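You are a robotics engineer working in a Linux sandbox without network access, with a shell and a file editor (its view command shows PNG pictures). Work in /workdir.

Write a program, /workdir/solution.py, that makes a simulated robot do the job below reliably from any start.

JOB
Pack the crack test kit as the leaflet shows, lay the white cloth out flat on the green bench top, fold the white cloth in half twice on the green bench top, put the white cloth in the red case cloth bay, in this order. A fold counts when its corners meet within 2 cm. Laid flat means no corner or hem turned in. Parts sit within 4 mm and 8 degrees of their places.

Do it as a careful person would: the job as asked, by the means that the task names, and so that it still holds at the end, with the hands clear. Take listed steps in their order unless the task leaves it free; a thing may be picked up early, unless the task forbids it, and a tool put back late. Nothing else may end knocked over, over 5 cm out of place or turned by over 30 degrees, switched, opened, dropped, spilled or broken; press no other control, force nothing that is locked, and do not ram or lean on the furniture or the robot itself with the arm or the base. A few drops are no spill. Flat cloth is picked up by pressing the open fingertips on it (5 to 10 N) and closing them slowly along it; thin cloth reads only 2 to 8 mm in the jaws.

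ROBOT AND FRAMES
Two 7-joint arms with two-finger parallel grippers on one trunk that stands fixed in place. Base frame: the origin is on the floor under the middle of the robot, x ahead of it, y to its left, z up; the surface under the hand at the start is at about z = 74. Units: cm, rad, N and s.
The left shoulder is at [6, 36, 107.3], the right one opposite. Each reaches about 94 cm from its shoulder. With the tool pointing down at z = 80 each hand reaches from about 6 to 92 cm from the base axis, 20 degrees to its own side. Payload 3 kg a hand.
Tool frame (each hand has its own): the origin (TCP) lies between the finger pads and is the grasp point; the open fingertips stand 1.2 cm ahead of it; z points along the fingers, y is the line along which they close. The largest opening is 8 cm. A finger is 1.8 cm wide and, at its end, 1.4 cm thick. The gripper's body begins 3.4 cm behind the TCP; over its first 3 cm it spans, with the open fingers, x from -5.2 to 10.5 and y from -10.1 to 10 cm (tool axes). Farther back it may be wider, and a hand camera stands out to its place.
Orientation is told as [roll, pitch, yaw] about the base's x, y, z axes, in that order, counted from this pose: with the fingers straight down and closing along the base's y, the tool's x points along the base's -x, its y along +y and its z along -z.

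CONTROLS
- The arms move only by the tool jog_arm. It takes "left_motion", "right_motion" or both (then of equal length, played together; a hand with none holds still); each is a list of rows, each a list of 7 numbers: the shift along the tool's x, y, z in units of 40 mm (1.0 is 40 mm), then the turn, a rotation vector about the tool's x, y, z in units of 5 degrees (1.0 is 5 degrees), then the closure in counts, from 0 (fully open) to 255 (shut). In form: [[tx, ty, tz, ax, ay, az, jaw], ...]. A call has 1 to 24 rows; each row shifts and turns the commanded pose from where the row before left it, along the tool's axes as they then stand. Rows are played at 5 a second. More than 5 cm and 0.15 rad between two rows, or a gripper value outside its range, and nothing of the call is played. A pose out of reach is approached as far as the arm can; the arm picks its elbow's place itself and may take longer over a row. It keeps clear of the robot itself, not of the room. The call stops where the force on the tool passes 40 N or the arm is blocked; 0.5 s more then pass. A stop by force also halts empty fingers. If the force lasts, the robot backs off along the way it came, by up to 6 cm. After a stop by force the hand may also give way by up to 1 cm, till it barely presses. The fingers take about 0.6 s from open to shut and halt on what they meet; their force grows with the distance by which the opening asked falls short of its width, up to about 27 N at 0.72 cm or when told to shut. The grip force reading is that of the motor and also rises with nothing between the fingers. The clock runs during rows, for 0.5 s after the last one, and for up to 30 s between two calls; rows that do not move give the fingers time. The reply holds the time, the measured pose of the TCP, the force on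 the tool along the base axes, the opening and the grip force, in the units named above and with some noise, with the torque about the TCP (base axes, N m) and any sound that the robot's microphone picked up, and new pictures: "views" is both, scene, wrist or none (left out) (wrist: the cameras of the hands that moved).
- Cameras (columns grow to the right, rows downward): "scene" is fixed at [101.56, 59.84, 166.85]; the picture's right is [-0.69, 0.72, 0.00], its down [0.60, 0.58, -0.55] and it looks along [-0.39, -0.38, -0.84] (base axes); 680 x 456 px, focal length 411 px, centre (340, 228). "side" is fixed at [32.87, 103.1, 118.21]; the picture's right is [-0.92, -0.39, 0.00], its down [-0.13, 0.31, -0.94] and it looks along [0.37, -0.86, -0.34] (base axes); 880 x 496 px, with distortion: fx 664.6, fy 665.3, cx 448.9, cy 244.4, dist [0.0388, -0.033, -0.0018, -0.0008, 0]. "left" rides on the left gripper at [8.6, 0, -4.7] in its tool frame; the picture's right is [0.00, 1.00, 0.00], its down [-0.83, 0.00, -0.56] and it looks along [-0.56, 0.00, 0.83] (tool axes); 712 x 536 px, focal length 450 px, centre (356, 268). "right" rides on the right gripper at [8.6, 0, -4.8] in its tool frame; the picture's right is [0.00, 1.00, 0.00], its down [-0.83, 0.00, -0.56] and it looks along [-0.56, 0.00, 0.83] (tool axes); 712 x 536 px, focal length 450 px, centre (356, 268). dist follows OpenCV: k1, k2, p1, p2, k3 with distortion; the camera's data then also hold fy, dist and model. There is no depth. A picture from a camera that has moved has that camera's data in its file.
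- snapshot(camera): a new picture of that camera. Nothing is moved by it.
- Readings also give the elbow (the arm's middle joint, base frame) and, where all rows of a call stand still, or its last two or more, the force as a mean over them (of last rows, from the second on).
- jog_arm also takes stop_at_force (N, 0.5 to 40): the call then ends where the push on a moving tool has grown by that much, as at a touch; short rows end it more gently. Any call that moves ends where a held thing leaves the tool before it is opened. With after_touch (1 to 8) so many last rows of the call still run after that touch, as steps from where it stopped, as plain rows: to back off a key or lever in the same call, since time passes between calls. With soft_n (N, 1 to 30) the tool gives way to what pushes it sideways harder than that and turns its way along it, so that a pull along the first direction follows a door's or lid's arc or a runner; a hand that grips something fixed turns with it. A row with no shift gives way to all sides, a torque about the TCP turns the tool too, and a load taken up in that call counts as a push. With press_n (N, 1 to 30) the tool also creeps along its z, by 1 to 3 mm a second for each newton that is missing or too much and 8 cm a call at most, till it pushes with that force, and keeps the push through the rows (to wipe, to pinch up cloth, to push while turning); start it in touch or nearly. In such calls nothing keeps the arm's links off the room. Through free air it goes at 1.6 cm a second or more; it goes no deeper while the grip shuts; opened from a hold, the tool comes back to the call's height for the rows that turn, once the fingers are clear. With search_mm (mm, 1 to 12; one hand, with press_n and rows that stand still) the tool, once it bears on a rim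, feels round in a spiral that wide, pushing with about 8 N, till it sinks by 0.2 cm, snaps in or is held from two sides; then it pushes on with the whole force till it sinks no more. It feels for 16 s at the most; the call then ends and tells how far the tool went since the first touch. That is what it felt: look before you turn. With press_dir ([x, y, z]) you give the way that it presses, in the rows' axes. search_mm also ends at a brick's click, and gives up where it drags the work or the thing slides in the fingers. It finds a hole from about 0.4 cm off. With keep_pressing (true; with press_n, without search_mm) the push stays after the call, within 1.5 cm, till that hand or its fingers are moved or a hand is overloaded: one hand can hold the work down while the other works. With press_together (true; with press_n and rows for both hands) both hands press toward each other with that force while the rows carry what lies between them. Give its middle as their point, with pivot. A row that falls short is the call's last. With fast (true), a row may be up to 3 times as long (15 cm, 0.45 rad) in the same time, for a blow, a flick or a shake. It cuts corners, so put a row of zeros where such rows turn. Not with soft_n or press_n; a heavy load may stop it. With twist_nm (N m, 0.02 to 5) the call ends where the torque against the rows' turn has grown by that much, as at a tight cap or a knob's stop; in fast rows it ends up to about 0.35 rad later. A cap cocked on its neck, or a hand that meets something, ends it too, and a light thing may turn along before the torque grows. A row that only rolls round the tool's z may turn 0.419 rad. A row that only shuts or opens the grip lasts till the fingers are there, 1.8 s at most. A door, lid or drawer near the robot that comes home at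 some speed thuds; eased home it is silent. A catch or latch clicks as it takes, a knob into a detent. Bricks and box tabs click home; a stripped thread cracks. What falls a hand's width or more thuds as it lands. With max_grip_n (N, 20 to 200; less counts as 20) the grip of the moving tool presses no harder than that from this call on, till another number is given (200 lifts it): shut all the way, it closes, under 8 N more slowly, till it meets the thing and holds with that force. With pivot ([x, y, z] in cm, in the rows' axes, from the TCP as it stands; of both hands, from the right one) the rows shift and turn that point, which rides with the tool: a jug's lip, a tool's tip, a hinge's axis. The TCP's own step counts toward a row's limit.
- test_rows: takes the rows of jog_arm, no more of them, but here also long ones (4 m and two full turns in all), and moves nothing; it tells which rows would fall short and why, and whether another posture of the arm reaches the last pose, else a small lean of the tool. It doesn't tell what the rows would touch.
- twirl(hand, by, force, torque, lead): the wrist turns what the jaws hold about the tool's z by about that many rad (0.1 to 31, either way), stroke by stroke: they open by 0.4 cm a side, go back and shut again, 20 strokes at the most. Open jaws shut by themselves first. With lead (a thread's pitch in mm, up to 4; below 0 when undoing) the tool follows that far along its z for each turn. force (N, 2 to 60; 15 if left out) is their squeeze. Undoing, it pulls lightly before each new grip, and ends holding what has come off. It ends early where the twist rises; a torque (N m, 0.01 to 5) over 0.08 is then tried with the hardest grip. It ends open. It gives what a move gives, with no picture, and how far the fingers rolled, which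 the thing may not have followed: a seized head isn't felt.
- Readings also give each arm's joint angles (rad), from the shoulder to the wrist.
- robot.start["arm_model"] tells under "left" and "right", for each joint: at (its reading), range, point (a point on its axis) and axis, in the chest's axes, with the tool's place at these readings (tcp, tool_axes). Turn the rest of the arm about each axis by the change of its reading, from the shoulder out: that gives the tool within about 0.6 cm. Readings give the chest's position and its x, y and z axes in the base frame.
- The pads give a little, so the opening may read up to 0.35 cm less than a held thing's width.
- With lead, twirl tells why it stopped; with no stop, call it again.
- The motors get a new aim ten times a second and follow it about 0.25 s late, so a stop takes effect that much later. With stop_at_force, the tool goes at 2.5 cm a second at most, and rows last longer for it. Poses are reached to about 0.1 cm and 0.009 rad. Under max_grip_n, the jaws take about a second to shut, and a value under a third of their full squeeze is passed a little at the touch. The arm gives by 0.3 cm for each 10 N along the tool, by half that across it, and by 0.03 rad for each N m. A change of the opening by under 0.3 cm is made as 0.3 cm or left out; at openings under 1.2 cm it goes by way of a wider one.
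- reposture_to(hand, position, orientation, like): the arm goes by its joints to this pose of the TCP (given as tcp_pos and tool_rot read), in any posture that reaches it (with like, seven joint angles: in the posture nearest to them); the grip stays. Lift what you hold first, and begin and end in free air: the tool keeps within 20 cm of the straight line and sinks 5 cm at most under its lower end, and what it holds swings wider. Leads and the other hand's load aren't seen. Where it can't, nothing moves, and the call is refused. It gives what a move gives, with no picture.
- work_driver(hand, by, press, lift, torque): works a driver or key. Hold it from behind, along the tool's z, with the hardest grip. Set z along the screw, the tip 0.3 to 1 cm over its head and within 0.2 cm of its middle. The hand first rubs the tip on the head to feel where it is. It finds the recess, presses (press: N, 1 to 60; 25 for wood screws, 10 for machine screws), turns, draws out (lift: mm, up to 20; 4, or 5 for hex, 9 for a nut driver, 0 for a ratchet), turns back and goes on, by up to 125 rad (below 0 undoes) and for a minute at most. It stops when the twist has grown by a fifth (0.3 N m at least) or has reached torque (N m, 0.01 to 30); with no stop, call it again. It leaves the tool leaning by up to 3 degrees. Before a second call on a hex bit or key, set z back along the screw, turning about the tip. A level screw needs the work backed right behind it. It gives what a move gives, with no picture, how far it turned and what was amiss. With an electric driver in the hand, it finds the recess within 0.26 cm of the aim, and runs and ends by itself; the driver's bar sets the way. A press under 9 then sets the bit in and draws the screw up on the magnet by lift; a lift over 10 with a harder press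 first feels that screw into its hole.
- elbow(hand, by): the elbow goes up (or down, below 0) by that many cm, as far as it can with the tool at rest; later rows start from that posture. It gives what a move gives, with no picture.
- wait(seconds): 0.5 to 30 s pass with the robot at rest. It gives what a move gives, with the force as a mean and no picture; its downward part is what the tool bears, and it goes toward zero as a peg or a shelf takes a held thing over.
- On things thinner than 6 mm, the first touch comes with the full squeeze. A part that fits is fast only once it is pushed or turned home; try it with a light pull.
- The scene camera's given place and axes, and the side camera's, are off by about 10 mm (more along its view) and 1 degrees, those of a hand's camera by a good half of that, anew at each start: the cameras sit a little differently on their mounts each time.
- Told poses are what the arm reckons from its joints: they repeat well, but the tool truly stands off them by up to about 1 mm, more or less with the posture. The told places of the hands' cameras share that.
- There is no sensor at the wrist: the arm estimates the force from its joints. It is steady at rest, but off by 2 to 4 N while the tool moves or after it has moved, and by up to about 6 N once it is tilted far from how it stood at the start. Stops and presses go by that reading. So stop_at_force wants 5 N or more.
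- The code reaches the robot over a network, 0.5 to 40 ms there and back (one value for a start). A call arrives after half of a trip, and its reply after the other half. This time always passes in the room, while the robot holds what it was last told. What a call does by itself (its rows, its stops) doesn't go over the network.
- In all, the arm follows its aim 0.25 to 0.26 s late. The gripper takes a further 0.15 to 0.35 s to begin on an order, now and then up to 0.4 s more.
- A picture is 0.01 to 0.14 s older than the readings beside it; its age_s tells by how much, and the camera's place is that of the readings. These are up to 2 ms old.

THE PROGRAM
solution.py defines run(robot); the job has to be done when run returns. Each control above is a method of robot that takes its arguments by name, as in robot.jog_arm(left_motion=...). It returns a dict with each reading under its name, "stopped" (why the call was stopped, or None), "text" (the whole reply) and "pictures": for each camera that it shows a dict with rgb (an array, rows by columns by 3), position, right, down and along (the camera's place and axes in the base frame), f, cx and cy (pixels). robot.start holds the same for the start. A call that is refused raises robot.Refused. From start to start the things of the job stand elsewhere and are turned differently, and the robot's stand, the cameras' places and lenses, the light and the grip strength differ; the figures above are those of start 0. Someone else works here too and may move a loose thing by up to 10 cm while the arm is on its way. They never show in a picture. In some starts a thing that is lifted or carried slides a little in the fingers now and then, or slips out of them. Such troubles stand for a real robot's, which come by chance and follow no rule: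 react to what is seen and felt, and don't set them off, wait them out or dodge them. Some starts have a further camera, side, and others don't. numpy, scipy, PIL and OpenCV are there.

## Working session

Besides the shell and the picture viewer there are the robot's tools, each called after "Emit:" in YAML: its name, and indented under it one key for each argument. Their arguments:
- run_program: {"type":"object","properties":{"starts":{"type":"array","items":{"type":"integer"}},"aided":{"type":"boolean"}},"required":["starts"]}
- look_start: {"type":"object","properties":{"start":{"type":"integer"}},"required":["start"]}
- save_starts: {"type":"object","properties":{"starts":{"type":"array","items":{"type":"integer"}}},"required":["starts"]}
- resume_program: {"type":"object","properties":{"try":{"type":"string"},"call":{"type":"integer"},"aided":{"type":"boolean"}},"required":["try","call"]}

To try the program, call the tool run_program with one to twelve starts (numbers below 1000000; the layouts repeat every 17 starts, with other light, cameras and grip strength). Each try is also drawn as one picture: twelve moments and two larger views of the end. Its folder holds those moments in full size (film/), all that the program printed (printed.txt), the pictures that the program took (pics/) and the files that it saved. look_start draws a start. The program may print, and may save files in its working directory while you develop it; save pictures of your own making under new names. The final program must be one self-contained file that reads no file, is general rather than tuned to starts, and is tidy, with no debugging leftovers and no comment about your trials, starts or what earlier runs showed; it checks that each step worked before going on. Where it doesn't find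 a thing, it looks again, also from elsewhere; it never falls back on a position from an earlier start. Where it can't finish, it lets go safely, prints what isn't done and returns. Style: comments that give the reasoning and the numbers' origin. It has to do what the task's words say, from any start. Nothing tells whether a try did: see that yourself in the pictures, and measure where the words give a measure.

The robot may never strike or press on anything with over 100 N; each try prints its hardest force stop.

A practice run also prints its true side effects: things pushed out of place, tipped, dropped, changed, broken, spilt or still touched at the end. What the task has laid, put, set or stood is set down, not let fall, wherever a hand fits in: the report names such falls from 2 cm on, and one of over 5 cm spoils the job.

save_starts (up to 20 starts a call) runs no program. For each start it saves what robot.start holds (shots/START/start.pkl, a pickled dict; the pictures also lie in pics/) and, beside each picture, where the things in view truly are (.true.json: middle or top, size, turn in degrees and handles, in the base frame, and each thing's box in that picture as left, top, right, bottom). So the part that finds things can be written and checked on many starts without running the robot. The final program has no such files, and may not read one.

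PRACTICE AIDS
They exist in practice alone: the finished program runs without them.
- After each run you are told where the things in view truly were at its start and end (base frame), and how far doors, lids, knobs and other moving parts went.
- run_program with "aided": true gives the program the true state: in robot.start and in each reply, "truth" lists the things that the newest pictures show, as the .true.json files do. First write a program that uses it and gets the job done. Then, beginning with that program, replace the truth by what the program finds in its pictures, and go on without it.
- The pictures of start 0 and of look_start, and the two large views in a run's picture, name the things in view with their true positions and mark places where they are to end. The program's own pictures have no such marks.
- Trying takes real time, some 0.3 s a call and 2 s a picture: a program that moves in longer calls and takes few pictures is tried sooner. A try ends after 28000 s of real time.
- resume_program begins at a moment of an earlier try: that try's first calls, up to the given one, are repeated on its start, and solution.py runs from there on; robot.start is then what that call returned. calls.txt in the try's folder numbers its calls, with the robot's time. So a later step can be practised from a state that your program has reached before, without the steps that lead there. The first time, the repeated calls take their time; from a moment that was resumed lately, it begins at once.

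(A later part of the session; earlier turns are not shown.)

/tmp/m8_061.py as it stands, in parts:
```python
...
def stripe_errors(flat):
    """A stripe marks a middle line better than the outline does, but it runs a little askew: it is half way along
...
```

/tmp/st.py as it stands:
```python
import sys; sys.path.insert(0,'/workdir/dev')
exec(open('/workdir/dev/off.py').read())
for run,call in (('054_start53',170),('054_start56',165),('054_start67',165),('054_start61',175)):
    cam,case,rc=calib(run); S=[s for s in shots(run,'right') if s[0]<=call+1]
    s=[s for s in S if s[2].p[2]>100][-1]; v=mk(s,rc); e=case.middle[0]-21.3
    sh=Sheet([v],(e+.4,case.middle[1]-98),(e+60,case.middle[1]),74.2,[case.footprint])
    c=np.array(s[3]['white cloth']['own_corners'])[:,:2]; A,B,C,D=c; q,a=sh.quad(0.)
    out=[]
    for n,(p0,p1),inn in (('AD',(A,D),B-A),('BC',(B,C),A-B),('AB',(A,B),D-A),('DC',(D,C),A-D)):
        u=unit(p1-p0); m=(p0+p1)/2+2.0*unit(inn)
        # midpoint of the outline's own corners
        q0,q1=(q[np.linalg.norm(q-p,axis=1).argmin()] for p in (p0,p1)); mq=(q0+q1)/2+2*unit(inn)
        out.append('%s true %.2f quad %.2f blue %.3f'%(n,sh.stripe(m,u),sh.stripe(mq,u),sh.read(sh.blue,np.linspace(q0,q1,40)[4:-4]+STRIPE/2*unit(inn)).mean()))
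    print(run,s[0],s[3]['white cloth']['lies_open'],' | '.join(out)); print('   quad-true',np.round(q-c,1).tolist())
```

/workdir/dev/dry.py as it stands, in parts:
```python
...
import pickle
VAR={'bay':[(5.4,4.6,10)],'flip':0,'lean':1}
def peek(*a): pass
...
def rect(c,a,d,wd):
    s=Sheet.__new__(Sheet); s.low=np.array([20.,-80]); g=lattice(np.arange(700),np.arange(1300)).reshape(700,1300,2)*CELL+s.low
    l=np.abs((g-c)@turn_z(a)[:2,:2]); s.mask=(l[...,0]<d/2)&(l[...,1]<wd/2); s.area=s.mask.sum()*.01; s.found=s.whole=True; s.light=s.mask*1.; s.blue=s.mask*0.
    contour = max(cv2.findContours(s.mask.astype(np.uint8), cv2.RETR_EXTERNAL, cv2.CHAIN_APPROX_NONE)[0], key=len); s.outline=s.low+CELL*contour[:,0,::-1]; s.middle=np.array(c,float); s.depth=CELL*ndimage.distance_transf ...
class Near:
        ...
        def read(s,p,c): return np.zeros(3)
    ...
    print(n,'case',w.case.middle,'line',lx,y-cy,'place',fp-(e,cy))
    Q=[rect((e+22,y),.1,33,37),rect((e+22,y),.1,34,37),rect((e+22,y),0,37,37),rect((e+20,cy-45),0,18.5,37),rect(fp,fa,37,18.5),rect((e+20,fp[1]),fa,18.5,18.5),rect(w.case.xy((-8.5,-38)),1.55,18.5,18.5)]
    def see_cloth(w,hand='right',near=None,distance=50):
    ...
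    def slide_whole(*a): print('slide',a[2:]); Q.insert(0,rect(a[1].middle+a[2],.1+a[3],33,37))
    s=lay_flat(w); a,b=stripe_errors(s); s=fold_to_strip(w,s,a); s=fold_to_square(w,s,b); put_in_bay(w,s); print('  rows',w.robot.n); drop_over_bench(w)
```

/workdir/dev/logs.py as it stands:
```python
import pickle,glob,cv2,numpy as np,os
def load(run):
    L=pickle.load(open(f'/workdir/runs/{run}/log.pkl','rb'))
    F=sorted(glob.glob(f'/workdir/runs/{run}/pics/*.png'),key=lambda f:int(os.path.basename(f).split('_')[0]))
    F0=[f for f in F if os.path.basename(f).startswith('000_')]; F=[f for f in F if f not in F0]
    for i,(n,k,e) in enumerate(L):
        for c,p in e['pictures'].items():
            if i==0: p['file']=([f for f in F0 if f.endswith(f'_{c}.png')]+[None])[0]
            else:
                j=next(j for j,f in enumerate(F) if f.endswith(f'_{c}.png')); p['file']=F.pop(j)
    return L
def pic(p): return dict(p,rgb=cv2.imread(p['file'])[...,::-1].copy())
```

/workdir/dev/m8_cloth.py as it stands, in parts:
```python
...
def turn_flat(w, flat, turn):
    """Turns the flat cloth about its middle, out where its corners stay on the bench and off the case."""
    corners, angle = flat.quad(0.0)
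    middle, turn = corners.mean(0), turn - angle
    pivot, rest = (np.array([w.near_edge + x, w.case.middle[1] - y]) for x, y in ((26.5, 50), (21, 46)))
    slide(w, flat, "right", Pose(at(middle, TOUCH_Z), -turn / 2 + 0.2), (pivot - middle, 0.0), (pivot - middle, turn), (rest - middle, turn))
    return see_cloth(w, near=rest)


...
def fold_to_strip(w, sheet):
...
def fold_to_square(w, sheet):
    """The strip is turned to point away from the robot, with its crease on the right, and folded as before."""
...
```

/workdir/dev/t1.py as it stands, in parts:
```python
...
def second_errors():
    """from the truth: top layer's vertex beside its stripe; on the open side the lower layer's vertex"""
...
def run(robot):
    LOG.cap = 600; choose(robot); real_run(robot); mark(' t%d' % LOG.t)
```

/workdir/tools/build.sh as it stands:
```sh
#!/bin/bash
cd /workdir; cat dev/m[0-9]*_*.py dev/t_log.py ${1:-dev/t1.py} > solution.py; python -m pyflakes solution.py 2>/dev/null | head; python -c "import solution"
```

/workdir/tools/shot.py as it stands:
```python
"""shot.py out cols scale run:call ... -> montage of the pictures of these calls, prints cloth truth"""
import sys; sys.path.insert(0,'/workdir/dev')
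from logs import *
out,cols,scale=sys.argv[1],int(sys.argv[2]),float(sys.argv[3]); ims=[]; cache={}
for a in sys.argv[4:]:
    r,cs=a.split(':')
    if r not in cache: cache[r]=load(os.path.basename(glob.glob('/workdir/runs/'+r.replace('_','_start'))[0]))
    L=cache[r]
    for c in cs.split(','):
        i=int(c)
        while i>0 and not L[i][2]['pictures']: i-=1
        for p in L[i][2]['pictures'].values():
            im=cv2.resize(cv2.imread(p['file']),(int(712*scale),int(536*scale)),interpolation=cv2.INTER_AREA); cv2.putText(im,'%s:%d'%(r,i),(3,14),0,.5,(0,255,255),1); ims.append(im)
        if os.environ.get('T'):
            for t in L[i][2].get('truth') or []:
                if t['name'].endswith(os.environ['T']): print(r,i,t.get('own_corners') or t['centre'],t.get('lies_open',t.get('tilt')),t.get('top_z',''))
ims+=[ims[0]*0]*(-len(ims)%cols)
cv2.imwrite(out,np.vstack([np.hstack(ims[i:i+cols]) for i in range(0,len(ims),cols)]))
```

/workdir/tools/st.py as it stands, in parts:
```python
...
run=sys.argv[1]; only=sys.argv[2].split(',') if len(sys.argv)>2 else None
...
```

```bash
cd /workdir && python3 - <<'E'
s=open('dev/dry.py').read()
s=s.replace("VAR={'bay':[(5.4,4.6,10)],'flip':0,'lean':1}","VAR={'bay':[(5.4,4.6,10)],'flip':0,'inside':(9.2,4.6),'force':15}\ndef second_errors(): return (0,0)")
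s=s.replace("rect((e+22,y),0,37,37),rect((e+20,cy-45)","rect((e+22,y),0,37,37),rect((e+21,cy-46),0,37,37),rect((e+20,cy-45)")
s=s.replace("a,b=stripe_errors(s); s=fold_to_strip(w,s,a); s=fold_to_square(w,s,b);","s=turn_flat(w,s,math.pi); s=fold_to_strip(w,s); s=fold_to_square(w,s);")
open('dev/dry.py','w').write(s)
E
python3 dev/dry.py "(3,8,11,14,15)"
```

```text
3 case [50.5 20. ] line 34.8 -43.0 place [ 26.8 -38. ]
   !! right ['lay_flat', 'spread'] spare -0.3 clear 2.7
  rows 1009.0
8 case [65.5 35. ] line 31.0 -53.0 place [ 22.5 -38. ]
slide (array([-4.,  2.]), 0.0)
   !! left ['spread', 'unpinch'] spare -0.0 clear 2.4
  rows 1002.0
11 case [60.5 20. ] line 34.0 -43.0 place [ 22.5 -43. ]
slide (array([-4., -2.]), 0.0)
   !! left ['spread', 'unpinch'] spare 0.3 clear -0.1
   !! left ['fold_to_strip', 'lay_doubled'] spare -0.8 clear 4.0
   !! left ['lay_doubled', 'withdraw'] spare -0.6 clear 6.0
   !! left ['see_cloth', 'look_at'] spare -0.3 clear 5.2
   !! left ['fold_to_square', 'lay_doubled'] spare -0.5 clear 2.2
   !! left ['lay_doubled', 'withdraw'] spare -0.3 clear 3.9
  rows 1028.0
14 case [45.5 35. ] line 39.8 -43.0 place [ 31.8 -38. ]
   !! right ['slide', 'hover'] spare -0.8 clear 17.4
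   !! right ['slide', 'press'] spare -0.8 clear 7.3
   !! right ['slide', 'press'] spare -0.8 clear 5.5
   !! right ['slide', 'press'] spare -0.8 clear 5.5
   !! right ['turn_flat', 'slide'] spare -0.5 clear 5.5
   !! right ['see_cloth', 'look_at'] spare -0.8 clear 17.4
   !! left ['put_in_bay'] spare -1.8 clear 1.6
  rows 987.0
15 case [55.5 40. ] line 34.0 -54.0 place [ 22.5 -38. ]
  rows 991.0
```

```bash
cd /workdir && sed -i 's|-turn / 2 + 0.2)|0.6 - turn / 2)|' dev/m8_cloth.py && sed -i 's/LOG.cap = 600/LOG.cap = 640/' dev/t1.py && bash tools/build.sh && python3 -c "
import ast;ast.parse(open('/workdir/solution.py').read())" && python3 -m pyflakes solution.py 2>/dev/null | head
```

```text
(no output)
```

Emit:
run_program:
  starts: [143,144,145,146,147,148,149,150,151,152,153,154]
  aided: true

```text
start 143: the program ran to its end; ended at 526 s after 266 calls; force stops 0; side effects: none; picture: runs/064_start143/film.png
truly, at the start (base frame, cm): blue cleaner can middle [54.9, -1.2, 81.5], turned 86.0 degrees; red dye can middle [69.6, -4.2, 81.5], turned 13.0 degrees; white developer can middle [69.9, 4.8, 81.5], turned 13.0 degrees; inspection torch middle [62.4, 0.1, 79.6], turned -160.0 degrees; stand magnifier middle [77.1, -6.0, 76.3], turned -165.0 degrees; brass block brush middle [45.8, 2.7, 76.0], turned -33.0 degrees; white cloth middle [61.4, -36.5, 74.6], its own corners [[50.0, -37.2, 74.2], [45.7, -54.3, 74.1], [75.2, -38.2, 74.1], [77.2, -17.1, 74.1]], 54% lying open; green bench top top [65.5, -5.0, 74.0], turned -90.0 degrees; red case cloth bay top [50.9, 28.8, 74.4], turned -90.0 degrees; red case middle [55.5, 25.0, 76.4], turned -90.0 degrees
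truly, at the end (base frame, cm): blue cleaner can middle [67.5, 35.4, 81.9], turned 86.0 degrees; red dye can middle [67.5, 25.9, 81.9], turned 13.0 degrees; white developer can middle [67.5, 16.5, 81.9], turned 1.0 degrees; inspection torch middle [59.6, 13.6, 80.0], turned -148.0 degrees; stand magnifier middle [53.4, 13.6, 76.7], turned 177.0 degrees; brass block brush middle [44.6, 13.7, 76.4], turned -90.0 degrees; white cloth middle [50.6, 29.4, 74.9], its own corners [[60.3, 21.0, 74.6], [58.4, 19.6, 74.5], [57.3, 19.2, 74.7], [59.9, 20.9, 74.5]], 27% lying open; green bench top top [65.5, -5.0, 74.0], turned -90.0 degrees; red case cloth bay top [50.9, 28.8, 74.4], turned -90.0 degrees
turn0 in(6.2, 4.6) flip0  packed 278 S flat 1.0 strip 0.4/0.7 square 4.0 bay 3.5 t526

start 144: the program ran to its end; ended at 631 s after 326 calls; force stops 0; side effects: none; picture: runs/064_start144/film.png
truly, at the start (base frame, cm): blue cleaner can middle [53.9, 13.1, 81.5], turned 120.0 degrees; red dye can middle [63.8, 7.8, 81.5], turned -47.0 degrees; white developer can middle [62.3, -0.2, 81.5], turned -178.0 degrees; inspection torch middle [72.0, 5.9, 79.6], turned -177.0 degrees; stand magnifier middle [77.5, -2.4, 76.3], turned 78.0 degrees; brass block brush middle [50.5, 0.2, 76.0], turned 30.0 degrees; white cloth middle [65.1, -22.1, 74.6], its own corners [[53.8, -20.7, 74.2], [46.1, -36.3, 74.1], [78.3, -26.7, 74.1], [84.5, -6.4, 74.1]], 53% lying open; green bench top top [75.5, 5.0, 74.0], turned -90.0 degrees; red case cloth bay top [60.9, 38.8, 74.4], turned -90.0 degrees; red case middle [65.5, 35.0, 76.4], turned -90.0 degrees
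truly, at the end (base frame, cm): blue cleaner can middle [77.6, 45.5, 81.9], turned 120.0 degrees; red dye can middle [77.5, 35.9, 81.9], turned -39.0 degrees; white developer can middle [77.6, 26.4, 81.9], turned -178.0 degrees; inspection torch middle [69.7, 23.6, 80.0], turned -177.0 degrees; stand magnifier middle [63.5, 23.6, 76.7], turned 89.0 degrees; brass block brush middle [54.6, 23.6, 76.4], turned -90.0 degrees; white cloth middle [61.6, 39.0, 74.8], its own corners [[52.2, 29.1, 74.5], [54.3, 30.2, 75.4], [55.5, 28.8, 75.1], [52.5, 29.4, 74.7]], 27% lying open; green bench top top [75.5, 5.0, 74.0], turned -90.0 degrees; red case cloth bay top [60.9, 38.8, 74.4], turned -90.0 degrees
turn0 in(6.2, 4.6) flip1 brush spilt0.0 packed 336 S flat 0.98 strip 0.6/1.2 square 4.2 bay 3.3 t631

start 145: the program ran to its end; ended at 641 s after 326 calls; force stops 0; side effects: none; picture: runs/064_start145/film.png
truly, at the start (base frame, cm): blue cleaner can middle [61.4, 10.8, 81.5], turned 91.0 degrees; red dye can middle [79.9, 11.9, 81.5], turned 121.0 degrees; white developer can middle [71.2, 11.0, 81.5], turned 120.0 degrees; inspection torch middle [88.5, 1.8, 79.6], turned -67.0 degrees; stand magnifier middle [67.5, 3.4, 76.3], turned 27.0 degrees; brass block brush middle [48.7, 9.9, 76.0], turned -102.0 degrees; white cloth middle [62.0, -27.2, 74.6], its own corners [[50.7, -25.7, 74.2], [43.2, -41.7, 74.1], [75.2, -31.6, 74.1], [81.2, -11.2, 74.1]], 54% lying open; green bench top top [70.5, 5.0, 74.0], turned -90.0 degrees; red case cloth bay top [55.9, 38.8, 74.4], turned -90.0 degrees; red case middle [60.5, 35.0, 76.4], turned -90.0 degrees
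truly, at the end (base frame, cm): blue cleaner can middle [72.6, 45.5, 81.9], turned 82.0 degrees; red dye can middle [72.6, 36.1, 81.9], turned 101.0 degrees; white developer can middle [72.6, 26.5, 81.9], turned 120.0 degrees; inspection torch middle [83.8, 10.4, 75.4], turned 63.0 degrees; stand magnifier middle [67.5, 3.4, 76.3], turned 27.0 degrees; brass block brush middle [48.7, 9.9, 76.0], turned -102.0 degrees; white cloth middle [62.0, -27.2, 74.6], its own corners [[50.7, -25.7, 74.2], [43.2, -41.7, 74.1], [75.2, -31.6, 74.1], [81.2, -11.2, 74.1]], 54% lying open; green bench top top [70.5, 5.0, 74.0], turned -90.0 degrees; red case cloth bay top [55.9, 38.9, 74.4], turned -90.0 degrees; red case middle [60.5, 35.0, 76.4], turned -90.0 degrees; test kit leaflet middle [91.3, 39.2, 87.3], turned -87.0 degrees
turn0 in(7.4, 1.6) flip0 torch spilt-0.0 RuntimeError: cap

start 146: the program ran to its end; ended at 510 s after 273 calls; force stops 0; side effects: none; picture: runs/064_start146/film.png
truly, at the start (base frame, cm): blue cleaner can middle [46.1, -1.8, 81.5], turned 44.0 degrees; red dye can middle [36.8, -11.2, 81.5], turned -18.0 degrees; white developer can middle [59.7, 1.7, 81.5], turned 50.0 degrees; inspection torch middle [45.9, 5.9, 79.6], turned 58.0 degrees; stand magnifier middle [54.5, -10.5, 76.3], turned 14.0 degrees; brass block brush middle [35.8, 2.9, 76.0], turned 47.0 degrees; white cloth middle [57.4, -35.6, 74.6], its own corners [[47.4, -29.9, 74.2], [34.4, -41.8, 74.1], [68.0, -44.5, 74.1], [81.2, -28.0, 74.1]], 54% lying open; green bench top top [60.5, -5.0, 74.0], turned -90.0 degrees; red case cloth bay top [45.9, 28.8, 74.4], turned -90.0 degrees; red case middle [50.5, 25.0, 76.4], turned -90.0 degrees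; test kit leaflet middle [80.9, 36.3, 87.3], turned -90.0 degrees
truly, at the end (base frame, cm): blue cleaner can middle [62.4, 35.5, 81.9], turned 18.0 degrees; red dye can middle [62.6, 25.9, 81.9], turned -18.0 degrees; white developer can middle [62.6, 16.5, 81.9], turned 50.0 degrees; inspection torch middle [54.8, 13.6, 80.0], turned 70.0 degrees; stand magnifier middle [48.4, 13.6, 76.7], turned 14.0 degrees; brass block brush middle [39.6, 13.7, 76.4], turned 90.0 degrees; white cloth middle [45.6, 29.1, 74.8], its own corners [[35.1, 20.5, 74.5], [37.4, 20.9, 75.5], [38.0, 19.7, 74.8], [36.4, 20.2, 74.7]], 27% lying open; green bench top top [60.5, -5.0, 74.0], turned -90.0 degrees; red case cloth bay top [45.9, 28.8, 74.4], turned -90.0 degrees
turn0 in(9.2, 4.6) flip1  packed 245 S flat 0.99 strip 0.4/0.2 square 3.7 bay 3.0 t509

start 147: the program ran to its end; ended at 604 s after 312 calls; force stops 0; side effects: none; picture: runs/064_start147/film.png
truly, at the start (base frame, cm): blue cleaner can middle [53.0, -1.3, 81.5], turned 112.0 degrees; red dye can middle [74.9, -15.7, 81.5], turned 174.0 degrees; white developer can middle [67.5, -6.1, 81.5], turned 19.0 degrees; inspection torch middle [44.6, -13.0, 79.6], turned 113.0 degrees; stand magnifier middle [54.1, -12.1, 76.3], turned 167.0 degrees; brass block brush middle [75.2, -3.6, 76.0], turned 17.0 degrees; white cloth middle [65.3, -37.2, 74.6], its own corners [[54.1, -34.5, 74.2], [44.9, -49.4, 74.2], [77.9, -43.1, 74.1], [86.2, -23.5, 74.1]], 54% lying open; green bench top top [70.5, -10.0, 74.0], turned -90.0 degrees; red case cloth bay top [55.9, 23.8, 74.4], turned -90.0 degrees; red case middle [60.5, 20.0, 76.4], turned -90.0 degrees; test kit leaflet middle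 [91.0, 25.3, 87.3], turned -92.0 degrees
truly, at the end (base frame, cm): blue cleaner can middle [72.5, 30.5, 81.9], turned 112.0 degrees; red dye can middle [72.6, 21.1, 81.9], turned -171.0 degrees; white developer can middle [72.5, 11.5, 81.9], turned 19.0 degrees; inspection torch middle [64.7, 8.6, 80.0], turned 147.0 degrees; stand magnifier middle [58.6, 8.6, 76.7], turned 166.0 degrees; brass block brush middle [49.7, 8.7, 76.4], turned -90.0 degrees; white cloth middle [56.0, 24.3, 74.8], its own corners [[47.1, 14.5, 74.5], [47.2, 16.5, 75.3], [47.7, 14.9, 75.0], [47.9, 14.5, 74.9]], 26% lying open; green bench top top [70.5, -10.0, 74.0], turned -90.0 degrees; red case cloth bay top [55.9, 23.9, 74.4], turned -90.0 degrees
turn0 in(4.6, 4.6) flip1 red can spilt1.0 packed 270 S flat 1.0 strip 1.3/1.3 square 2.2 bay 2.1 t604

start 148: the program ran to its end; ended at 633 s after 328 calls; force stops 0; side effects: none; picture: runs/064_start148/film.png
truly, at the start (base frame, cm): blue cleaner can middle [54.0, -1.4, 81.5], turned -66.0 degrees; red dye can middle [54.6, 13.9, 81.5], turned -123.0 degrees; white developer can middle [75.8, 12.4, 81.5], turned -15.0 degrees; inspection torch middle [85.8, 9.1, 79.6], turned 121.0 degrees; stand magnifier middle [64.3, 3.7, 76.3], turned -21.0 degrees; brass block brush middle [55.1, 5.8, 76.0], turned 104.0 degrees; white cloth middle [61.6, -25.0, 74.6], its own corners [[50.8, -21.2, 74.2], [40.0, -35.1, 74.1], [73.5, -32.0, 74.1], [83.8, -13.5, 74.1]], 54% lying open; green bench top top [70.5, 5.0, 74.0], turned -90.0 degrees; red case cloth bay top [55.9, 38.8, 74.4], turned -90.0 degrees; red case middle [60.5, 35.0, 76.4], turned -90.0 degrees; test kit leaflet middle [89.0, 47.8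, 87.3], turned -88.0 degrees
truly, at the end (base frame, cm): blue cleaner can middle [72.4, 45.4, 81.9], turned -62.0 degrees; red dye can middle [72.6, 35.9, 81.9], turned -123.0 degrees; white developer can middle [72.6, 26.5, 81.9], turned -15.0 degrees; inspection torch middle [64.8, 23.7, 80.0], turned 121.0 degrees; stand magnifier middle [58.4, 23.6, 76.7], turned 25.0 degrees; brass block brush middle [49.7, 23.6, 76.4], turned 90.0 degrees; white cloth middle [56.4, 39.3, 74.9], its own corners [[47.6, 29.2, 74.5], [48.9, 31.3, 75.4], [49.4, 29.1, 74.9], [48.4, 29.1, 74.7]], 25% lying open; green bench top top [70.5, 5.0, 74.0], turned -90.0 degrees; red case cloth bay top [55.9, 38.8, 74.4], turned -90.0 degrees
turn0 in(6.9, 2.3) flip1 brush2 spilt0.0 packed 352 S flat 1.0 strip 0.9/0.4 square 1.5 bay 2.5 t633

start 149: the program ran to its end; ended at 641 s after 369 calls; force stops 0; side effects: none; picture: runs/064_start149/film.png
truly, at the start (base frame, cm): blue cleaner can middle [36.2, -4.9, 81.5], turned -161.0 degrees; red dye can middle [50.0, -5.0, 81.5], turned 68.0 degrees; white developer can middle [77.5, -0.8, 81.5], turned -74.0 degrees; inspection torch middle [65.8, -2.4, 79.6], turned -8.0 degrees; stand magnifier middle [69.4, -14.0, 76.3], turned -15.0 degrees; brass block brush middle [49.4, -16.4, 76.0], turned 116.0 degrees; white cloth middle [50.4, -37.6, 74.6], its own corners [[39.1, -35.7, 74.2], [31.2, -51.5, 74.1], [63.5, -42.4, 74.1], [70.1, -22.2, 74.1]], 54% lying open; green bench top top [60.5, -10.0, 74.0], turned -90.0 degrees; red case cloth bay top [45.9, 23.8, 74.4], turned -90.0 degrees; red case middle [50.5, 20.0, 76.4], turned -90.0 degrees; test kit leaflet middle [79.3, 27.2, 87.3],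 turned -89.0 degrees
truly, at the end (base frame, cm): blue cleaner can middle [62.6, 30.4, 81.9], turned -161.0 degrees; red dye can middle [62.6, 21.0, 81.9], turned 68.0 degrees; white developer can middle [62.6, 11.5, 81.9], turned -85.0 degrees; inspection torch middle [54.7, 8.6, 80.0], turned 3.0 degrees; stand magnifier middle [48.4, 8.6, 76.7], turned -17.0 degrees; brass block brush middle [39.4, 8.6, 76.5], turned 89.0 degrees; white cloth middle [51.0, -15.9, 74.8], its own corners [[64.5, -28.1, 74.1], [48.6, -19.6, 74.1], [47.1, -29.6, 74.2], [68.0, -12.7, 74.1]], 42% lying open; green bench top top [60.5, -10.0, 74.0], turned -90.0 degrees; red case cloth bay top [45.9, 23.8, 74.4], turned -90.0 degrees; red case middle [50.5, 20.0, 76.4], turned -90.0 degrees; test kit leaflet middle [79.3, 27.2, 87.3], turned -89.0 degrees
turn180 in(6.2, 4.6) flip0  packed 254 S flat 1.0 flat 0.67 strip 15.8/8.7 !fold_to_square RuntimeError: cap

start 150: the program ran to its end; ended at 557 s after 298 calls; force stops 0; side effects: none; picture: runs/064_start150/film.png
truly, at the start (base frame, cm): blue cleaner can middle [47.8, 9.8, 81.5], turned -33.0 degrees; red dye can middle [28.6, -4.8, 81.5], turned 111.0 degrees; white developer can middle [57.6, 8.9, 81.5], turned 161.0 degrees; inspection torch middle [46.4, -5.0, 79.6], turned -57.0 degrees; stand magnifier middle [31.2, 6.5, 76.3], turned 35.0 degrees; brass block brush middle [38.3, 2.7, 76.0], turned -9.0 degrees; white cloth middle [51.3, -22.9, 74.6], its own corners [[40.0, -21.6, 74.2], [32.4, -37.3, 74.1], [64.5, -27.2, 74.1], [70.5, -6.8, 74.1]], 54% lying open; green bench top top [55.5, 5.0, 74.0], turned -90.0 degrees; red case cloth bay top [40.9, 38.8, 74.4], turned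 -90.0 degrees; test kit leaflet middle [74.3, 44.5, 87.3], turned -91.0 degrees; red case middle [45.5, 35.0, 76.4], turned -90.0 degrees
truly, at the end (base frame, cm): blue cleaner can middle [57.6, 45.4, 81.9], turned -33.0 degrees; red dye can middle [57.6, 36.0, 81.9], turned 111.0 degrees; white developer can middle [57.6, 26.5, 81.9], turned 161.0 degrees; inspection torch middle [49.7, 23.7, 80.0], turned -34.0 degrees; stand magnifier middle [43.4, 23.6, 76.7], turned 35.0 degrees; brass block brush middle [34.7, 23.7, 76.5], turned 90.0 degrees; white cloth middle [41.4, 40.0, 75.3], its own corners [[31.7, 35.7, 74.5], [36.6, 27.6, 75.0], [36.3, 28.1, 74.5], [31.1, 38.9, 74.6]], 27% lying open; green bench top top [55.5, 5.0, 74.0], turned -90.0 degrees; red case cloth bay top [40.9, 38.9, 74.4], turned -90.0 degrees; red case middle [45.5, 35.0, 76.4], turned -90.0 degrees
turn180 in(6.2, 4.6) flip1  packed 247 S flat 0.99 flat 0.68 strip 1.9/12.7 square 18.3 bay 12.6 t557

start 151: the program ran to its end; ended at 228 s after 119 calls; force stops 0; side effects: none; picture: runs/064_start151/film.png
truly, at the start (base frame, cm): blue cleaner can middle [51.5, 18.0, 81.5], turned -11.0 degrees; red dye can middle [56.6, 4.2, 81.5], turned 56.0 degrees; white developer can middle [76.7, 16.5, 81.5], turned 130.0 degrees; inspection torch middle [65.5, 19.1, 79.6], turned 94.0 degrees; stand magnifier middle [48.1, 8.2, 76.3], turned 114.0 degrees; brass block brush middle [70.7, 7.7, 76.0], turned -67.0 degrees; white cloth middle [60.2, -17.9, 74.6], its own corners [[48.9, -16.2, 74.2], [41.0, -32.0, 74.1], [73.3, -22.6, 74.1], [79.7, -2.3, 74.1]], 53% lying open; green bench top top [65.5, 10.0, 74.0], turned -90.0 degrees; red case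 cloth bay top [50.9, 43.8, 74.4], turned -90.0 degrees; red case middle [55.5, 40.0, 76.4], turned -90.0 degrees
truly, at the end (base frame, cm): blue cleaner can middle [67.6, 50.5, 81.9], turned 1.0 degrees; red dye can middle [67.6, 40.9, 81.9], turned 56.0 degrees; white developer can middle [67.6, 31.5, 81.9], turned 130.0 degrees; inspection torch middle [59.7, 28.6, 80.0], turned 94.0 degrees; stand magnifier middle [60.0, 19.4, 75.7], turned 157.0 degrees; brass block brush middle [70.7, 7.7, 76.0], turned -67.0 degrees; white cloth middle [60.2, -17.9, 74.6], its own corners [[48.9, -16.2, 74.2], [41.0, -32.0, 74.1], [73.3, -22.6, 74.1], [79.7, -2.3, 74.1]], 53% lying open; green bench top top [65.5, 10.0, 74.0], turned -90.0 degrees; red case cloth bay top [50.9, 43.9, 74.4], turned -90.0 degrees; red case middle [55.5, 40.0, 76.4], turned -90.0 degrees
Not done: packing the kit, laying the cloth flat, folding it twice, putting it in the bay (no hand can get at the magnifier).
turn180 in(7.4, 1.6) flip1 magnifier spilt-0.1 !pack t227

start 152: the program ran to its end; ended at 643 s after 323 calls; force stops 0; side effects: kit cloth is still touched; picture: runs/064_start152/film.png
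truly, at the start (base frame, cm): blue cleaner can middle [46.8, -1.9, 81.5], turned 161.0 degrees; red dye can middle [62.2, 6.4, 81.5], turned 62.0 degrees; white developer can middle [79.2, -1.1, 81.5], turned -156.0 degrees; inspection torch middle [54.9, -10.1, 79.6], turned 177.0 degrees; stand magnifier middle [70.6, -8.3, 76.3], turned -158.0 degrees; brass block brush middle [73.1, 8.8, 76.0], turned -126.0 degrees; white cloth middle [63.9, -31.1, 74.6], its own corners [[52.7, -28.3, 74.2], [43.5, -43.4, 74.1], [76.5, -37.0, 74.1], [84.8, -17.4, 74.1]], 54% lying open; green bench top top [70.5, 0.0, 74.0], turned -90.0 degrees; red case cloth bay top [55.9, 33.8, 74.4], turned -90.0 degrees; red case middle [60.5, 30.0, 76.4], turned -90.0 degrees
truly, at the end (base frame, cm): blue cleaner can middle [72.5, 40.5, 81.9], turned 160.0 degrees; red dye can middle [72.5, 30.9, 81.9], turned 61.0 degrees; white developer can middle [72.5, 21.5, 81.9], turned -157.0 degrees; inspection torch middle [64.7, 18.7, 80.0], turned -161.0 degrees; stand magnifier middle [58.6, 18.6, 76.7], turned -131.0 degrees; brass block brush middle [49.7, 18.6, 76.4], turned -90.0 degrees; white cloth middle [52.3, -8.4, 74.6], its own corners [[62.4, -17.9, 74.2], [62.1, -16.5, 74.5], [57.6, -19.8, 74.1], [59.5, -14.6, 74.5]], 26% lying open; green bench top top [70.5, 0.0, 74.0], turned -90.0 degrees; red case cloth bay top [55.9, 33.8, 74.4], turned -90.0 degrees; red case middle [60.5, 30.0, 76.4], turned -90.0 degrees
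turn90 in(1.6, 1.6) flip0  packed 238 S flat 1.0 flat 0.87 strip 37.3/36.9 square 5.4 RuntimeError: cap

start 153: the program ran to its end; ended at 566 s after 288 calls; force stops 0; side effects: none; picture: runs/064_start153/film.png
truly, at the start (base frame, cm): blue cleaner can middle [62.3, -3.9, 81.5], turned 177.0 degrees; red dye can middle [53.9, 6.2, 81.5], turned 50.0 degrees; white developer can middle [69.1, 4.5, 81.5], turned 162.0 degrees; inspection torch middle [83.4, 5.4, 79.6], turned -112.0 degrees; stand magnifier middle [79.1, 14.3, 76.3], turned 12.0 degrees; brass block brush middle [61.7, 12.3, 76.0], turned 2.0 degrees; white cloth middle [64.5, -20.3, 74.6], its own corners [[53.1, -20.0, 74.2], [47.1, -36.6, 74.1], [78.0, -23.4, 74.1], [82.1, -2.6, 74.1]], 54% lying open; green bench top top [70.5, 5.0, 74.0], turned -90.0 degrees; red case cloth bay top [55.9, 38.8, 74.4], turned -90.0 degrees; red case middle [60.5, 35.0, 76.4], turned -90.0 degrees
truly, at the end (base frame, cm): blue cleaner can middle [72.6, 45.5, 81.9], turned 177.0 degrees; red dye can middle [72.6, 36.0, 81.9], turned 50.0 degrees; white developer can middle [72.5, 26.5, 81.9], turned 162.0 degrees; inspection torch middle [64.6, 23.7, 80.0], turned -112.0 degrees; stand magnifier middle [58.5, 23.6, 76.7], turned -69.0 degrees; brass block brush middle [49.6, 23.6, 76.5], turned -90.0 degrees; white cloth middle [55.9, 40.6, 75.0], its own corners [[46.9, 33.0, 74.9], [46.7, 33.3, 74.8], [47.0, 30.9, 74.7], [46.9, 32.0, 74.5]], 26% lying open; green bench top top [70.5, 5.0, 74.0], turned -90.0 degrees; red case cloth bay top [55.9, 38.9, 74.4], turned -90.0 degrees
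turn90 in(1.6, 1.6) flip1  packed 213 S flat 1.0 flat 0.73 strip 36.5/35.9 square 2.7 bay 2.4 t566

start 154: the program ran to its end; ended at 641 s after 341 calls; force stops 0; side effects: none; picture: runs/064_start154/film.png
truly, at the start (base frame, cm): blue cleaner can middle [44.2, 1.9, 81.5], turned -177.0 degrees; red dye can middle [59.7, -5.0, 81.5], turned -22.0 degrees; white developer can middle [68.3, -8.5, 81.5], turned -19.0 degrees; inspection torch middle [53.0, -16.0, 79.6], turned 59.0 degrees; stand magnifier middle [66.2, 4.3, 76.3], turned -122.0 degrees; brass block brush middle [40.2, -16.1, 76.0], turned -31.0 degrees; white cloth middle [55.8, -35.0, 74.6], its own corners [[45.0, -31.4, 74.2], [34.5, -45.6, 74.1], [67.9, -41.7, 74.1], [77.8, -23.0, 74.1]], 54% lying open; green bench top top [65.5, -5.0, 74.0], turned -90.0 degrees; red case cloth bay top [50.9, 28.8, 74.4], turned -90.0 degrees; red case middle [55.5, 25.0, 76.4], turned -90.0 degrees; test kit leaflet middle [84.6, 33.9, 87.3], turned -90.0 degrees
truly, at the end (base frame, cm): blue cleaner can middle [67.6, 35.5, 81.9], turned -174.0 degrees; red dye can middle [67.6, 26.0, 81.9], turned -23.0 degrees; white developer can middle [67.6, 16.5, 81.9], turned -19.0 degrees; inspection torch middle [59.8, 13.6, 80.0], turned 82.0 degrees; stand magnifier middle [53.5, 13.5, 76.7], turned 165.0 degrees; brass block brush middle [44.7, 13.7, 76.4], turned 90.0 degrees; white cloth middle [49.5, 30.0, 75.2], its own corners [[62.1, 20.1, 74.5], [54.5, 17.6, 75.9], [60.4, 29.2, 74.7], [43.0, 17.6, 76.7]], 32% lying open; red case cloth bay top [50.9, 28.8, 74.4], turned -90.0 degrees; red case middle [55.5, 25.0, 76.4], turned -90.0 degrees; test kit leaflet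 middle [84.6, 33.9, 87.3], turned -90.0 degrees
turn180 in(9.2, 4.6) flip0  packed 319 S flat 1.0 flat 0.76 strip 15.1/1.8 square 22.7 RuntimeError: cap
```

```bash
cd /workdir && python3 tools/st.py 064 143,144,146,147,148 | cut -c1-200; for s in 143 144 146 147 148; do grep -h "second\|widths\|aims" runs/064_start$s/notes.txt | cut -c1-120; done; python3 - <<'E'
import sys,re,subprocess
a=[]
for s in (149,152,153):
    n=[int(re.match(r'\[(\d+)',l)[1]) for l in open(f'/workdir/runs/064_start{s}/notes.txt') if 'CLOTH flat' in l]
    a.append(f'064_{s}:{n[1]}')
for s in (143,144,146):
    n=[int(re.match(r'\[(\d+)',l)[1]) for l in open(f'/workdir/runs/064_start{s}/notes.txt') if 'CLOTH strip' in l or 'CLOTH square' in l]
    a.append(f'064_{s}:{n[0]},{n[1]}')
subprocess.run(['python3','tools/shot.py','view/a.png','3','.7']+a)
E
```

```text
143 turn0 in(6.
     w 0.20 0.20  200 hanging   A-D (-0.3  0.6  0.0) B-C (-2.7  0.9  0.0)  207 strip     A-D ( 0.3  0.3  0.0) B-C (-0.6  0.4  0.2)
  220 before    A-D (-0.3  0.3  0.0) B-C (-0.5 -0.5  0.2) len 37.2 37.4  226 shut       A(-15.4  0.3) D(-15.3  0.1) C(15.7  0.1) B(15.1 -0.6) 31.1
     w 0.36 0.45
  231 hanging    A( 1.1 -1.6) D( 0.5 -1.1) C(-1.2  2.0) B(-0.2  0.7) 4.3
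  238 square     A( 0.7 -1.6) D( 0.1 -1.2) C(-0.9  2.1) B( 0.1  0.7) 4.0
  256 bay pinch  A( 0.8 -1.5) D( 0.3 -1.1) C(-1.1  2.0) B( 0.1  0.7) 4.0     w 0.32 4.20 10  259 bay landed A( 0.8 -1.3) D( 0.7 -0.9) C(-1.0  1.7) B(-0.6  0.6) 3.5
  265 bay        A( 0.8 -1.3) D( 0.7 -0.9) C(-1.0  1.7) B(-0.6  0.6) 3.5
144 turn0 in(6.
     w 0.23 0.23  259 hanging   A-D (-0.1  0.9  0.2) B-C (-0.8  0.8 -0.7)  266 strip     A-D ( 0.4  0.5  0.0) B-C (-1.0  0.6  0.2)
  280 before    A-D ( 0.6 -0.4  0.0) B-C ( 0.7  1.1  0.2) len 37.1 37.3  286 shut       A(15.7  0.4) D(15.2  0.8) C(-15.8 -1.2) B(-15.2 -0.1) 31.5
     w 0.38 0.34
  291 hanging    A( 0.6  1.1) D( 0.3  0.8) C(-1.4 -1.8) B( 0.5 -0.2) 3.8
  298 square     A( 1.1  1.3) D( 0.9  1.0) C(-1.6 -1.9) B(-0.3 -0.4) 4.2
  316 bay pinch  A( 0.7  1.5) D( 0.5  1.2) C(-1.4 -1.8) B( 0.2 -0.8) 3.9     w 0.38 4.20 10  319 bay landed A(-0.3  1.4) D( 0.0  1.1) C(-0.6 -2.0) B( 0.9 -0.6) 3.5
  325 bay        A(-0.3  1.4) D( 0.0  1.1) C(-0.6 -1.9) B( 0.8 -0.7) 3.4
146 turn0 in(9.
     w 0.22 0.22  203 hanging   A-D (-1.1  0.4 -0.8) B-C (-3.1  1.1  0.1)  210 strip     A-D (-0.3  0.3  0.1) B-C (-0.2 -0.1  0.2)
  224 before    A-D ( 0.2  0.3  0.1) B-C (-0.1  0.2  0.2) len 37.4 37.1  230 shut       A(15.2  0.8) D(15.2  0.2) C(-15.2 -0.7) B(-15.2 -0.4) 30.4
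     w 0.41 0.62
  236 hanging    A( 0.5  2.0) D(-0.2  0.4) C(-0.4 -1.6) B( 0.2 -0.8) 4.8
  243 square     A( 1.2  1.6) D( 0.7  0.4) C(-1.1 -1.3) B(-0.9 -0.8) 3.7
  262 bay pinch  A( 0.7  1.7) D( 0.3  0.5) C(-1.0 -1.2) B(-0.1 -1.0) 3.4     w 0.34 4.20 10  265 bay landed A( 0.1  1.6) D(-0.2  0.3) C(-0.6 -1.3) B( 0.6 -0.7) 3.0
  271 bay        A( 0.2  1.6) D(-0.1  0.3) C(-0.6 -1.3) B( 0.6 -0.7) 3.0
147 turn0 in(4.
     w 0.22 0.22  244 hanging   A-D (-1.2  0.6  0.3) B-C (-0.7  1.2 -0.6)  251 strip     A-D ( 0.6  1.1 -0.1) B-C (-0.9  0.9  0.2)
  265 before    A-D ( 1.1 -0.5 -0.1) B-C ( 1.0  1.1  0.2) len 37.3 37.3  271 shut       A(15.3  0.7) D(14.5  1.0) C(-15.6 -1.3) B(-14.4 -0.3) 31.0
     w 0.42 0.32
  276 hanging    A(-0.3 -0.1) D(-0.7 -0.7) C(-0.6 -0.1) B( 1.6  0.8) 3.0
  283 square     A(-0.0 -0.1) D(-0.4 -0.9) C(-0.5  0.0) B( 1.0  0.8) 2.2
  302 bay pinch  A(-0.2  0.2) D(-0.5 -0.7) C(-0.4 -0.0) B( 1.2  0.6) 2.2     w 0.35 4.20 10  305 bay landed A(-0.6  0.4) D(-0.6 -0.4) C(-0.2 -0.3) B( 1.5  0.2) 2.3
  311 bay        A(-0.6  0.4) D(-0.6 -0.4) C(-0.2 -0.2) B( 1.4  0.3) 2.2
148 turn0 in(6.
     w 0.21 0.23  260 hanging   A-D ( 0.1  1.6  0.2) B-C (-1.3  0.3  0.0)  267 strip     A-D ( 0.3  0.8 -0.2) B-C (-0.3  0.3  0.2)
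  281 before    A-D ( 0.8 -0.2 -0.2) B-C ( 0.3  0.3  0.2) len 37.4 36.9  287 shut       A(15.2  0.5) D(14.8  0.5) C(-15.5 -0.8) B(-14.6 -0.3) 30.7
     w 0.43 0.40
  292 hanging    A(-0.2  0.8) D(-0.3  0.1) C(-0.6 -1.0) B( 1.0  0.0) 2.3
  299 square     A( 0.1  0.6) D(-0.3 -0.1) C(-0.5 -0.7) B( 0.7  0.2) 1.6
  317 bay pinch  A(-0.1  0.9) D(-0.6  0.1) C(-0.8 -0.5) B( 1.5 -0.4) 2.3     w 0.32 4.20 10  320 bay landed A(-0.5  1.0) D(-0.6  0.2) C(-0.5 -0.8) B( 1.7 -0.3) 2.7
  326 bay        A(-0.5  1.0) D(-0.6  0.2) C(-0.6 -0.8) B( 1.6 -0.3) 2.6
[191 370s] aims [54.44 -5.63 75.5 ] [ 55.46 -31.9   75.5 ]
[198 381s] widths 0.20 0.20
[216 424s] second -0.42 0.14
[220 433s] aims [57.17 -5.38 75.5 ] [ 56.52 -20.31  75.5 ]
[229 448s] widths 0.36 0.45
[250 466s] aims [64.83 -4.55 75.5 ] [ 65.44 -30.72  75.5 ]
[257 480s] widths 0.23 0.23
[276 527s] second 0.42 -0.39
[280 536s] aims [66.63  4.35 75.5 ] [ 66.87 -10.7   75.5 ]
[289 550s] widths 0.38 0.34
[194 340s] aims [51.04 -7.38 75.5 ] [ 51.57 -30.51  75.5 ]
[201 354s] widths 0.22 0.22
[220 401s] second 0.42 0.21
[224 410s] aims [55.65 -5.39 75.5 ] [ 55.98 -20.45  75.5 ]
[233 426s] widths 0.41 0.62
[235 431s] aims [61.4  -8.92 75.5 ] [ 63.07 -36.68  75.5 ]
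[242 446s] widths 0.22 0.22
[261 494s] second 0.42 -0.58
[265 503s] aims [ 61.39 -15.37  75.5 ] [ 61.84 -30.38  75.5 ]
[274 521s] widths 0.42 0.32
[251 467s] aims [61.68  2.26 75.5 ] [ 65.25 -25.35  75.5 ]
[258 482s] widths 0.21 0.23
[277 530s] second 0.42 -0.29
[281 538s] aims [61.31  4.5  75.5 ] [ 61.76 -10.53  75.5 ]
[290 553s] widths 0.43 0.40
```

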